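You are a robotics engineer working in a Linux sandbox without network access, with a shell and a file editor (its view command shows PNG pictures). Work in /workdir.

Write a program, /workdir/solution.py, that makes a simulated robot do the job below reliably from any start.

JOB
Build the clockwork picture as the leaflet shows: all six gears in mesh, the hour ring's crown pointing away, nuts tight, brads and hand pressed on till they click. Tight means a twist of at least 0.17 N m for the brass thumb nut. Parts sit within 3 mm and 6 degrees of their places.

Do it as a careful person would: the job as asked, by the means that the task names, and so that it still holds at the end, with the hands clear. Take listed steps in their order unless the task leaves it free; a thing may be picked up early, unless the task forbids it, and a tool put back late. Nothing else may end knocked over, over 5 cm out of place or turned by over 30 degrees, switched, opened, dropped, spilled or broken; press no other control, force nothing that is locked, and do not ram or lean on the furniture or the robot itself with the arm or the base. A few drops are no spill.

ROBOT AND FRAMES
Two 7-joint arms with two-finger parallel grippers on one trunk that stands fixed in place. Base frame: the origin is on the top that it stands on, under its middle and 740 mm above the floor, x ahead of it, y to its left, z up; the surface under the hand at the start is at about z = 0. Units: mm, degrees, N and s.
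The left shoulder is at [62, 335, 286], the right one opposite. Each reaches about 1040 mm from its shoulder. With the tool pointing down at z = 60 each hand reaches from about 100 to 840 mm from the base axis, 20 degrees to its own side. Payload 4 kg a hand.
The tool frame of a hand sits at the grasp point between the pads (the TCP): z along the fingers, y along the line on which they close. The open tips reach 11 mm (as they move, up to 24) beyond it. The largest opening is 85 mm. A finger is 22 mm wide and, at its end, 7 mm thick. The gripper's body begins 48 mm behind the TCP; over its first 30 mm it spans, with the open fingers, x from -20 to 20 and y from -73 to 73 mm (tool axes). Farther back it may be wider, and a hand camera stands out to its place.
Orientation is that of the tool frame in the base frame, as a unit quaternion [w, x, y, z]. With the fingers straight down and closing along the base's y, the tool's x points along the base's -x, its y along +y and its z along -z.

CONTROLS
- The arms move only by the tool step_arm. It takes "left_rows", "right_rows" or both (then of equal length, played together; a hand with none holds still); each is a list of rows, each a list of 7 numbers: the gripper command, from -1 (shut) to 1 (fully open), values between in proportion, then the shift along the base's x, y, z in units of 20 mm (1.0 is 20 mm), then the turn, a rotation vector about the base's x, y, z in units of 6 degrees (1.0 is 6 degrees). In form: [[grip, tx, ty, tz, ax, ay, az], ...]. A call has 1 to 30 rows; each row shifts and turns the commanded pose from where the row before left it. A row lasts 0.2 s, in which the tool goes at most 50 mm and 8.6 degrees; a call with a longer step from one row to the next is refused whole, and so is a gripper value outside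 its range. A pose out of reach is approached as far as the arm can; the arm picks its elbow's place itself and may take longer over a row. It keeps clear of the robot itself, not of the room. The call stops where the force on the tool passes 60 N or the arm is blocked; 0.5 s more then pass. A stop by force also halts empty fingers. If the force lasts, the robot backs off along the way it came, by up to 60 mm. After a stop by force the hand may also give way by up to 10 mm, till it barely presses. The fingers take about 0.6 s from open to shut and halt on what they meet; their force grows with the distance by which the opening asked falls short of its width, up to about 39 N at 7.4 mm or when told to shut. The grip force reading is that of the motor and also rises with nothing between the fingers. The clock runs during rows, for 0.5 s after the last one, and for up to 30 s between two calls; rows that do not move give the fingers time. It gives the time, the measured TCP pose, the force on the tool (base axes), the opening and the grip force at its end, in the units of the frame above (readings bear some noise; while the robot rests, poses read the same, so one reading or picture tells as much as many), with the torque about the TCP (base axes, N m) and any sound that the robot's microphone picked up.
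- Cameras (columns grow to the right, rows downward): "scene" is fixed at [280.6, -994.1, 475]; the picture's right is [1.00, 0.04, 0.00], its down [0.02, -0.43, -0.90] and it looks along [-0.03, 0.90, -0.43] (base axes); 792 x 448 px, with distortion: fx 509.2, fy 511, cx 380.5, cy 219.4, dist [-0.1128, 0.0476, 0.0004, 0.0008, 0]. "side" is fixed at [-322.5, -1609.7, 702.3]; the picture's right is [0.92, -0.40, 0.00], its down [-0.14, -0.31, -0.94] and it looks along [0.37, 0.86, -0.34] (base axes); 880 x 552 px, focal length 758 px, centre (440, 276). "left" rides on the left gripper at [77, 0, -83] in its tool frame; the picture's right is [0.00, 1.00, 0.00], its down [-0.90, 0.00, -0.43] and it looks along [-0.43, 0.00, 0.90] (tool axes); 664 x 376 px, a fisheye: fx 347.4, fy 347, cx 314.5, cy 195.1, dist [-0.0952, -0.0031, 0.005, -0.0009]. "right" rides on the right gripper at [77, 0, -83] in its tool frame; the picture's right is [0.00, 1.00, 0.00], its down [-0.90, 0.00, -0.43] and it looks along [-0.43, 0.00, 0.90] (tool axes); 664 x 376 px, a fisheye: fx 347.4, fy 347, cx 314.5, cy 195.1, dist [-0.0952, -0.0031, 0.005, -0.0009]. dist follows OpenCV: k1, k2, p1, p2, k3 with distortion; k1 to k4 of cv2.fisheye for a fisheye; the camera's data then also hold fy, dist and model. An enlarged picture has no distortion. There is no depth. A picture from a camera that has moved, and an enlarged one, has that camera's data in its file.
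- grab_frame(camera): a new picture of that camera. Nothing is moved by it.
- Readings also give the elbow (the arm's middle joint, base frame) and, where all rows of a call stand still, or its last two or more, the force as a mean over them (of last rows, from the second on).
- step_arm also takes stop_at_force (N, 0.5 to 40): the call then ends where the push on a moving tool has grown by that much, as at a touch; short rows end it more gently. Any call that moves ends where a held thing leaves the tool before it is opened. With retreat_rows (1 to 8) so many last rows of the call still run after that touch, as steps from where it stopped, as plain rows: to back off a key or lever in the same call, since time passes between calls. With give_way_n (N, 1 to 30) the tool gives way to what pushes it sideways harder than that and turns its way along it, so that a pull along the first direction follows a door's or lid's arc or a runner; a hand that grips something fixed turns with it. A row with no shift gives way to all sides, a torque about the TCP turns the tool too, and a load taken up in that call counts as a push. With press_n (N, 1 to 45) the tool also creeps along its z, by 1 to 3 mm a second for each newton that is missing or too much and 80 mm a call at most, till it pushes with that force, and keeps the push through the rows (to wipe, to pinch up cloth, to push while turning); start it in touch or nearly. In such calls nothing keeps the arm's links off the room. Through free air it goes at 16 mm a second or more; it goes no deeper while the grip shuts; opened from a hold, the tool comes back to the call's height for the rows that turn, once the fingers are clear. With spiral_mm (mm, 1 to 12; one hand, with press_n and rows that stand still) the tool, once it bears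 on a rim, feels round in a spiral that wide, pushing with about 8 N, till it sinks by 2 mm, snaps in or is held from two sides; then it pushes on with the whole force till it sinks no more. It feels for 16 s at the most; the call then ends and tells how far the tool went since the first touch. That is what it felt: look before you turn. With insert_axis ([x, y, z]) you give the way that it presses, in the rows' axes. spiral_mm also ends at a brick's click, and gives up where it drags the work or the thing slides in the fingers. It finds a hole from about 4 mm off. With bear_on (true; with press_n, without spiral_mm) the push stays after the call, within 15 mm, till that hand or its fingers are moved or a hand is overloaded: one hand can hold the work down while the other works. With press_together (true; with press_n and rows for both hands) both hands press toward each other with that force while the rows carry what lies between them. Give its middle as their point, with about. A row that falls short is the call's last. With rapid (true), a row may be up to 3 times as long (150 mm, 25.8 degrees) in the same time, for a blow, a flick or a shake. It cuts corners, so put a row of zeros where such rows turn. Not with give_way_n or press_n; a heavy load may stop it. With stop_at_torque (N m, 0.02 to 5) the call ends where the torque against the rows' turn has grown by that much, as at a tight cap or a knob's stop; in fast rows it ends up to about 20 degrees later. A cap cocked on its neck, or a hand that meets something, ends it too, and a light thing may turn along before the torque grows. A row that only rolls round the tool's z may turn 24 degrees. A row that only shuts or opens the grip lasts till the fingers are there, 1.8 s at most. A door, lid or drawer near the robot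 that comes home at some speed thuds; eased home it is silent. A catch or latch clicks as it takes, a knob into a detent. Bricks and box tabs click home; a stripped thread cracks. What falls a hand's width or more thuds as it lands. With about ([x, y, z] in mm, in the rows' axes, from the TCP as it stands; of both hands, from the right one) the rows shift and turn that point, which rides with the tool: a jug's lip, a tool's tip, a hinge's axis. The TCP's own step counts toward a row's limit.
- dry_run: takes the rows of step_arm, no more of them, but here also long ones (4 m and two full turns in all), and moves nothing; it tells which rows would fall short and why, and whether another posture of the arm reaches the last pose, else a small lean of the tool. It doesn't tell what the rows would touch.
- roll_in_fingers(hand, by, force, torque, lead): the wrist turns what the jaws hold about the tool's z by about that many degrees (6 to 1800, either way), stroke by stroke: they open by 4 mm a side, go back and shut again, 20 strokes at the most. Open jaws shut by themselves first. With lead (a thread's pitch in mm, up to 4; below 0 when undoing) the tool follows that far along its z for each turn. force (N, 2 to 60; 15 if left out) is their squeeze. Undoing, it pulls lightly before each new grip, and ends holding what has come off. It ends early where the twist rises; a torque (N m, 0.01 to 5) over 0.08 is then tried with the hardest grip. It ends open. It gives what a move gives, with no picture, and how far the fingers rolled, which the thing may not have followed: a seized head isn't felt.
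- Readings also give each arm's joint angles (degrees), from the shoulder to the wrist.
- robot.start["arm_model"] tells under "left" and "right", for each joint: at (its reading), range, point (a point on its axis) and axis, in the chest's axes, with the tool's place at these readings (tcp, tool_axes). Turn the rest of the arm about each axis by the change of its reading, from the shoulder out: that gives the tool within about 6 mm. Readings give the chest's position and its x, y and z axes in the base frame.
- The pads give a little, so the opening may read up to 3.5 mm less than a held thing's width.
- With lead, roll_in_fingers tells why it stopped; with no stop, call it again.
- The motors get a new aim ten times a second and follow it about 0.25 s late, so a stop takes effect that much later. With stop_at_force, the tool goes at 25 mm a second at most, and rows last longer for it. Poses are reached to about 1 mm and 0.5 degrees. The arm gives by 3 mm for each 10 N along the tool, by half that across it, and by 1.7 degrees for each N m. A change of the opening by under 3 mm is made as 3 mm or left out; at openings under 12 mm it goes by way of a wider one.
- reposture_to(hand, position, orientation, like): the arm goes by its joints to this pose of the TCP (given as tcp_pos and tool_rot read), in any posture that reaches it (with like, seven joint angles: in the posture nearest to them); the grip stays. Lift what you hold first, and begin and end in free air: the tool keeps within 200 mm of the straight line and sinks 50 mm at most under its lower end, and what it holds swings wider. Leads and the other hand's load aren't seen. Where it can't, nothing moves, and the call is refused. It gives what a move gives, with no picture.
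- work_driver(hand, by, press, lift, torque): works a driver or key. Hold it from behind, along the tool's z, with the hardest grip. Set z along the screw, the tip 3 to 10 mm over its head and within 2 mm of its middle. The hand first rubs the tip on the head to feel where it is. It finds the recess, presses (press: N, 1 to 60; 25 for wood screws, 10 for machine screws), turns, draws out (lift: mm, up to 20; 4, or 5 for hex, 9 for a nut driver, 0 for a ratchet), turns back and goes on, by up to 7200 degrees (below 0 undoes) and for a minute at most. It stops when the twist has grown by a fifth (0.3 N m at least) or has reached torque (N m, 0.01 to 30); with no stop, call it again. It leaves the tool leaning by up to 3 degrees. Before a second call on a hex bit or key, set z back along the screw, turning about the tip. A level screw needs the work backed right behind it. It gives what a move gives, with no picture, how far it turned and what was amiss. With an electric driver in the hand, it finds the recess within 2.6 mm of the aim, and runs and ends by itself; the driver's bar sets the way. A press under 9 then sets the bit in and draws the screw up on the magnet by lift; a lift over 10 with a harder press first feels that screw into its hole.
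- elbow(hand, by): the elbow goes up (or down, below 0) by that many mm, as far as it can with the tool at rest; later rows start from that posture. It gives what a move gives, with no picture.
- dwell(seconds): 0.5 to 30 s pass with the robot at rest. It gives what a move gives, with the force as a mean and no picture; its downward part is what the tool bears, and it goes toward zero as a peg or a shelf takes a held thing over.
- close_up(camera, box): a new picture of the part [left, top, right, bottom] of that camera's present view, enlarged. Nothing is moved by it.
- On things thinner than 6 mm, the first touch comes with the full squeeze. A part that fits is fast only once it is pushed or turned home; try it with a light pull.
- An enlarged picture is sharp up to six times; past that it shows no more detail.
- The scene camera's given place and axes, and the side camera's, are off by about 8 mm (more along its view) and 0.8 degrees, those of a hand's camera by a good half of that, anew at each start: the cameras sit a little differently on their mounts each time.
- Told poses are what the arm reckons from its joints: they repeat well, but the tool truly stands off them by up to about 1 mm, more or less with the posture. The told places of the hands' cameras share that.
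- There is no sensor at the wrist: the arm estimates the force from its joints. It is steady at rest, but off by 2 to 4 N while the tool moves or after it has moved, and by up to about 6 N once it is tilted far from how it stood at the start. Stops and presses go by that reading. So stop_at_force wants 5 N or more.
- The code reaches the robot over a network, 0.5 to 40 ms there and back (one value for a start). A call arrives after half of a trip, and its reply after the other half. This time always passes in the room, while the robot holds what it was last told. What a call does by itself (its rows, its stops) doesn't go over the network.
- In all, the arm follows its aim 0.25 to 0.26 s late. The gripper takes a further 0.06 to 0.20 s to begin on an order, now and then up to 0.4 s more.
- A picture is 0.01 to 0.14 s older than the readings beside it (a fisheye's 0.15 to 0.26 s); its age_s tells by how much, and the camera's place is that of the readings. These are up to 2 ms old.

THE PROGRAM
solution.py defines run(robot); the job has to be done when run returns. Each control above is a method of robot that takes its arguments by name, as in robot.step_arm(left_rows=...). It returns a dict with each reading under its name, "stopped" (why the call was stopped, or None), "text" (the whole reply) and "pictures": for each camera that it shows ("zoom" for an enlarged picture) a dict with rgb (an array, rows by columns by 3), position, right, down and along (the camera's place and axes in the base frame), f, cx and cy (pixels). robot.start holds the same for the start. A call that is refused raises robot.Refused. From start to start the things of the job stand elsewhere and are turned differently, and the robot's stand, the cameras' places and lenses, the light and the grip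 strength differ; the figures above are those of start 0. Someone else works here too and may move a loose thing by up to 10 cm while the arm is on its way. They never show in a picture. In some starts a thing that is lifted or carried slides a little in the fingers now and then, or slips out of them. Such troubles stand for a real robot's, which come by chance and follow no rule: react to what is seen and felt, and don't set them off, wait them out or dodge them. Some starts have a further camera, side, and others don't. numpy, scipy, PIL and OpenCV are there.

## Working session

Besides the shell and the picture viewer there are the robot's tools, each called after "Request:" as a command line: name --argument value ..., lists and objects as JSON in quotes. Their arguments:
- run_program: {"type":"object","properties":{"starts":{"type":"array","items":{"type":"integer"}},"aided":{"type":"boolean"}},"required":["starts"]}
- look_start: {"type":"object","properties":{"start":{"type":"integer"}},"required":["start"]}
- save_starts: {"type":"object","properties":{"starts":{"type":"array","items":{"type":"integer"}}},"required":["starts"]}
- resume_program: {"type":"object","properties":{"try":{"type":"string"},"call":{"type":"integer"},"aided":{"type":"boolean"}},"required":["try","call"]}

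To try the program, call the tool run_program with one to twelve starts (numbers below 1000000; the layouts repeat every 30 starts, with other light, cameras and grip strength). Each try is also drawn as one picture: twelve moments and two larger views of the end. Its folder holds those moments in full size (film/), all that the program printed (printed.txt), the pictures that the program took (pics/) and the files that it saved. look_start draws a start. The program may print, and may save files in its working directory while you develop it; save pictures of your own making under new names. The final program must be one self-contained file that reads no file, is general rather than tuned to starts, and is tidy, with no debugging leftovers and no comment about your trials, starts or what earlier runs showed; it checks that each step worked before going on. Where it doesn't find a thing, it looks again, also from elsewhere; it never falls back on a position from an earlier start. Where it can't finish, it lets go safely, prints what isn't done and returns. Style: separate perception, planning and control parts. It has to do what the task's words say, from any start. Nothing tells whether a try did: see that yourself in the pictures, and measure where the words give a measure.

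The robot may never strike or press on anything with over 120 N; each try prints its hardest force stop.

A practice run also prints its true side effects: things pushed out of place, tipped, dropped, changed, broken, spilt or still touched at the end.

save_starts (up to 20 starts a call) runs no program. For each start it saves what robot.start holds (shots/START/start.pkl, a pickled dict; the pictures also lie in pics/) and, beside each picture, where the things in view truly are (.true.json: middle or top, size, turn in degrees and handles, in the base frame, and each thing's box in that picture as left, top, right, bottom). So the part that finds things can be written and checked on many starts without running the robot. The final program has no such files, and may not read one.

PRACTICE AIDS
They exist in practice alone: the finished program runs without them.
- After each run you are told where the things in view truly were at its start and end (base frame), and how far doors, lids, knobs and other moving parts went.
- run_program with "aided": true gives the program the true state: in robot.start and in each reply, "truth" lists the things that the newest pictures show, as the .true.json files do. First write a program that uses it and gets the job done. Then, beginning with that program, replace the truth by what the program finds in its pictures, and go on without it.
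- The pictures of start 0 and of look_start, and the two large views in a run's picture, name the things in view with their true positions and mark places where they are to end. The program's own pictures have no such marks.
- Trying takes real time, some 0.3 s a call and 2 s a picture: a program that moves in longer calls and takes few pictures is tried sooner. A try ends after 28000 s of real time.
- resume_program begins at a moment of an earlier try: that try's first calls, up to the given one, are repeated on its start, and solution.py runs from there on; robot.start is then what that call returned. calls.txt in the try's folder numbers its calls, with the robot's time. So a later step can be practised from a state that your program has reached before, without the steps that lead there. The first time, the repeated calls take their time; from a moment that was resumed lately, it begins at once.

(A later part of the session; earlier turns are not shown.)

View /workdir/pics/m.png

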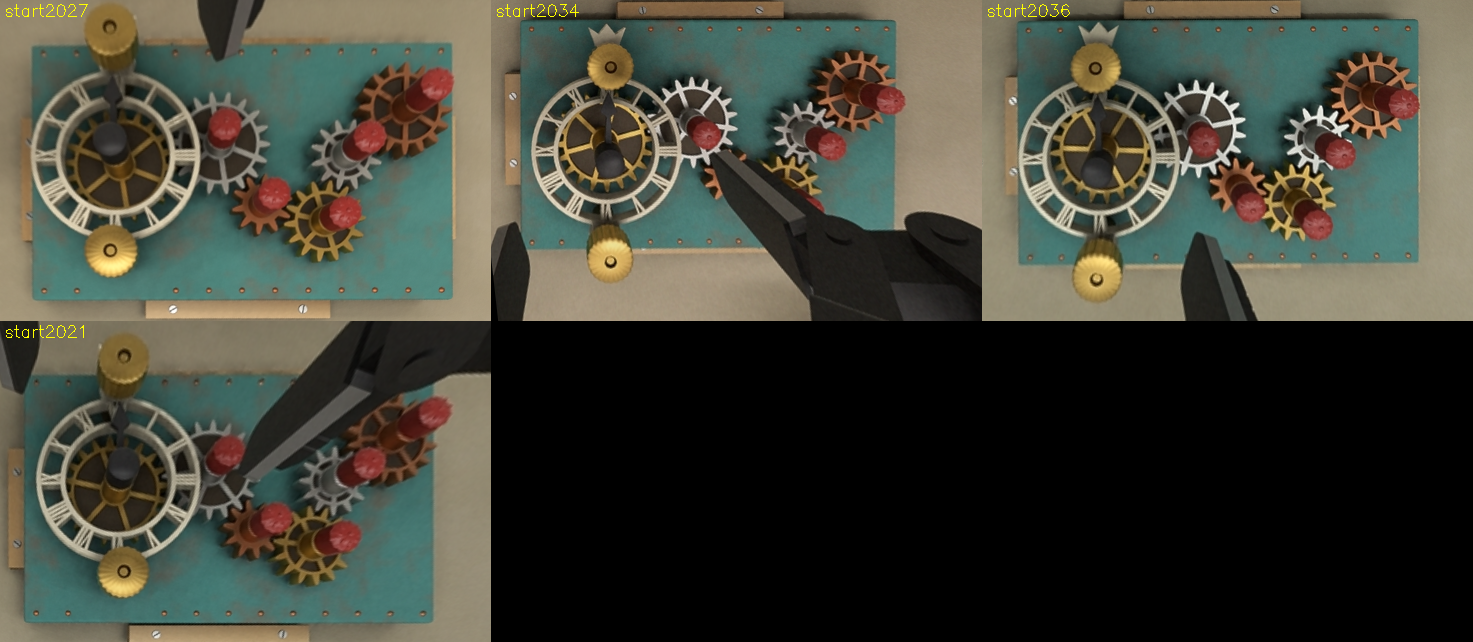

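View /workdir/runs/071_start2021/film.png

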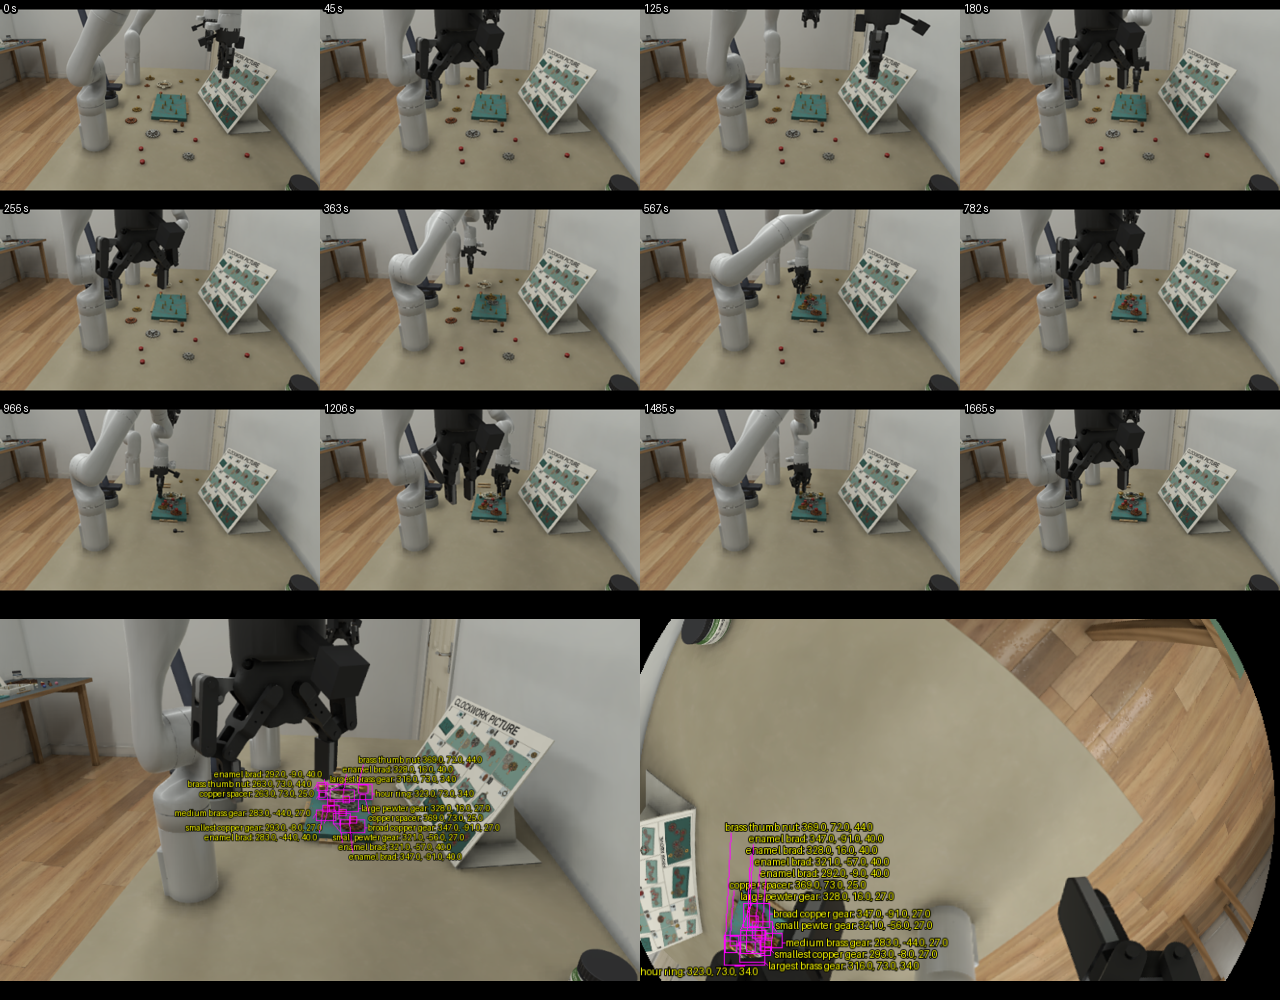

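```bash
cd /workdir && ls runs/071_start2021/film | head -20 && python - <<'E'
import glob,cv2,numpy as np
ims=[]
for r in sorted(glob.glob('runs/069_*')+glob.glob('runs/070_*')+glob.glob('runs/071_*')):
    fs=sorted(glob.glob(r+'/film/*.png'))
    fs=[f for f in fs if cv2.imread(f).shape==cv2.imread(fs[0]).shape]
    a,b=cv2.imread(fs[0]),cv2.imread(fs[-1])
    im=np.hstack([cv2.resize(x,(300,170),interpolation=cv2.INTER_AREA) for x in (a,b)])
    cv2.putText(im,r[-4:],(4,16),0,0.55,(0,255,255),1); ims.append(im)
cv2.imwrite('pics/m2.png',np.vstack([np.hstack(ims[i:i+3]) for i in range(0,12,3)]))
E
cmp solution.py runs/071_start2021/solution.py && cmp solution.py runs/069_start2032/solution.py && echo same
grep -n -E "open\(|imwrite|imread|pickle|truth|TODO|DEBUG|np\.load|np\.save|time\.sleep|trial|earlier run|start [0-9]" solution.py; grep -n "print(" solution.py; grep -n -E "^import|^from|^# ---|^# ==" solution.py; python -m pyflakes solution.py 2>/dev/null | head; sed -n 1,30p solution.py
```

```text
00_0s.png
01_45s.png
02_125s.png
03_180s.png
04_255s.png
05_363s.png
06_567s.png
07_782s.png
08_966s.png
09_1206s.png
10_1485s.png
11_1665s.png
same
1641:        print(f"The {arm.side} arm has bumped into something.")
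2097:            print("Setback:", why)
2106:        print("Giving up:", why)
2119:    print("Not done: " + ", ".join(missing) if missing else "The clockwork picture is built.")
6:import contextlib
7:import copy
8:import functools
9:import itertools
10:import re
11:from dataclasses import dataclass, field
13:import cv2
14:import numpy as np
15:from numpy.lib.stride_tricks import sliding_window_view
16:from scipy.optimize import least_squares
17:from scipy.spatial.transform import Rotation
19:# ======================================================================== geometry
121:# ======================================================================== the kit
324:# ======================================================================== perception
824:# ======================================================================== planning
1384:# ======================================================================== control
1565:# ======================================================================== the job
"""Builds the clockwork picture: gears, brads, spacers, hour ring, thumb nuts and hand, in the leaflet's order.

Parts of this file: geometry, the kit, perception, planning, control, the job.
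Lengths are in mm and angles in degrees; a pose is a 4 x 4 matrix.
"""
import contextlib
import copy
import functools
import itertools
import re
from dataclasses import dataclass, field

import cv2
import numpy as np
from numpy.lib.stride_tricks import sliding_window_view
from scipy.optimize import least_squares
from scipy.spatial.transform import Rotation

# ======================================================================== geometry

UP = np.array([0.0, 0.0, 1.0])


def turn(vector):
    """Rotation matrix of a rotation vector."""
    return cv2.Rodrigues(np.radians(np.asarray(vector, float)))[0]


def turn_vector(rotation):
    return Rotation.from_matrix(rotation).as_rotvec(degrees=True)
```

View /workdir/pics/m2.png

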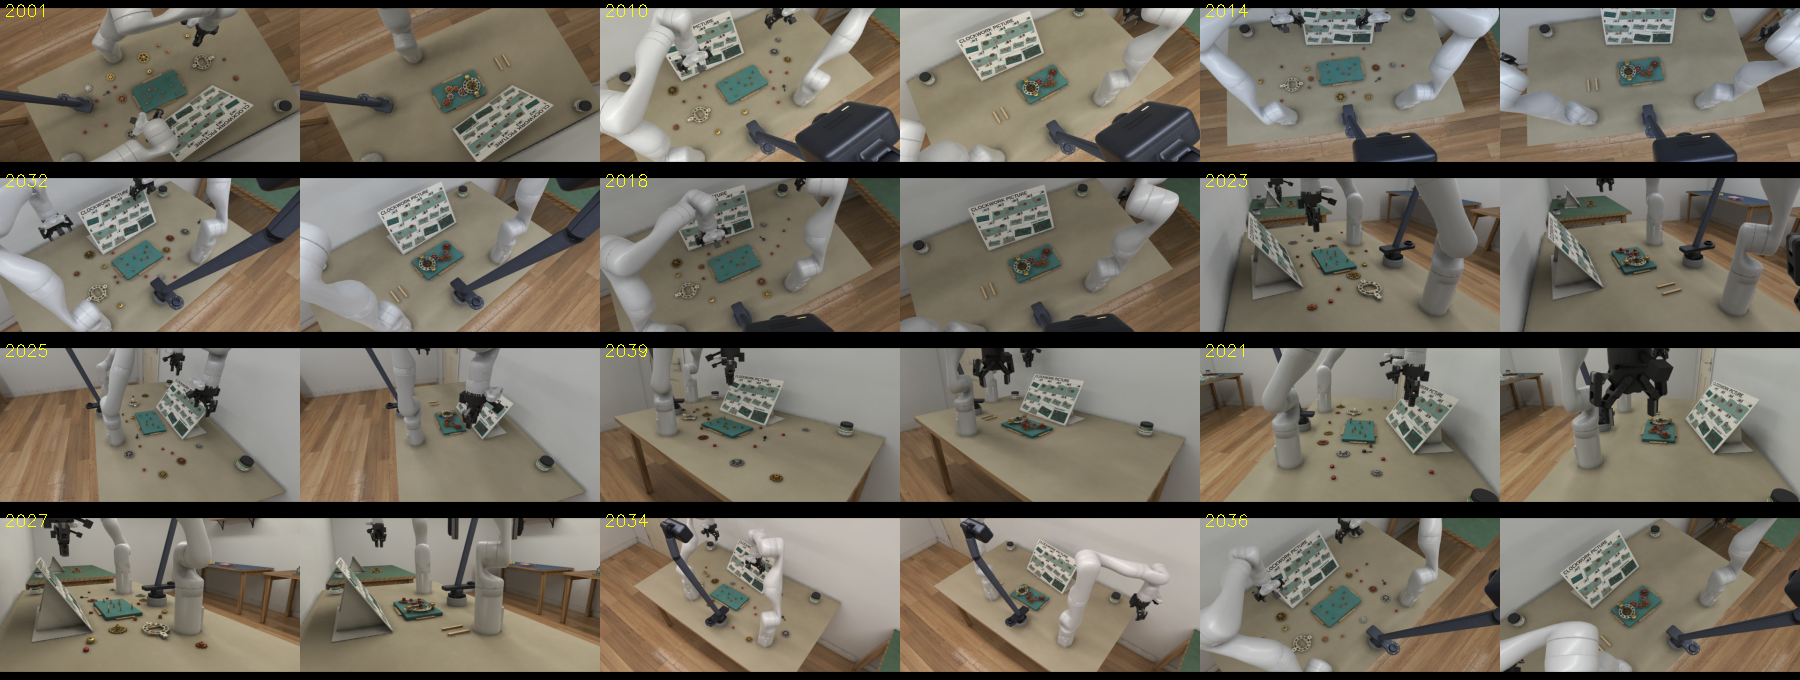

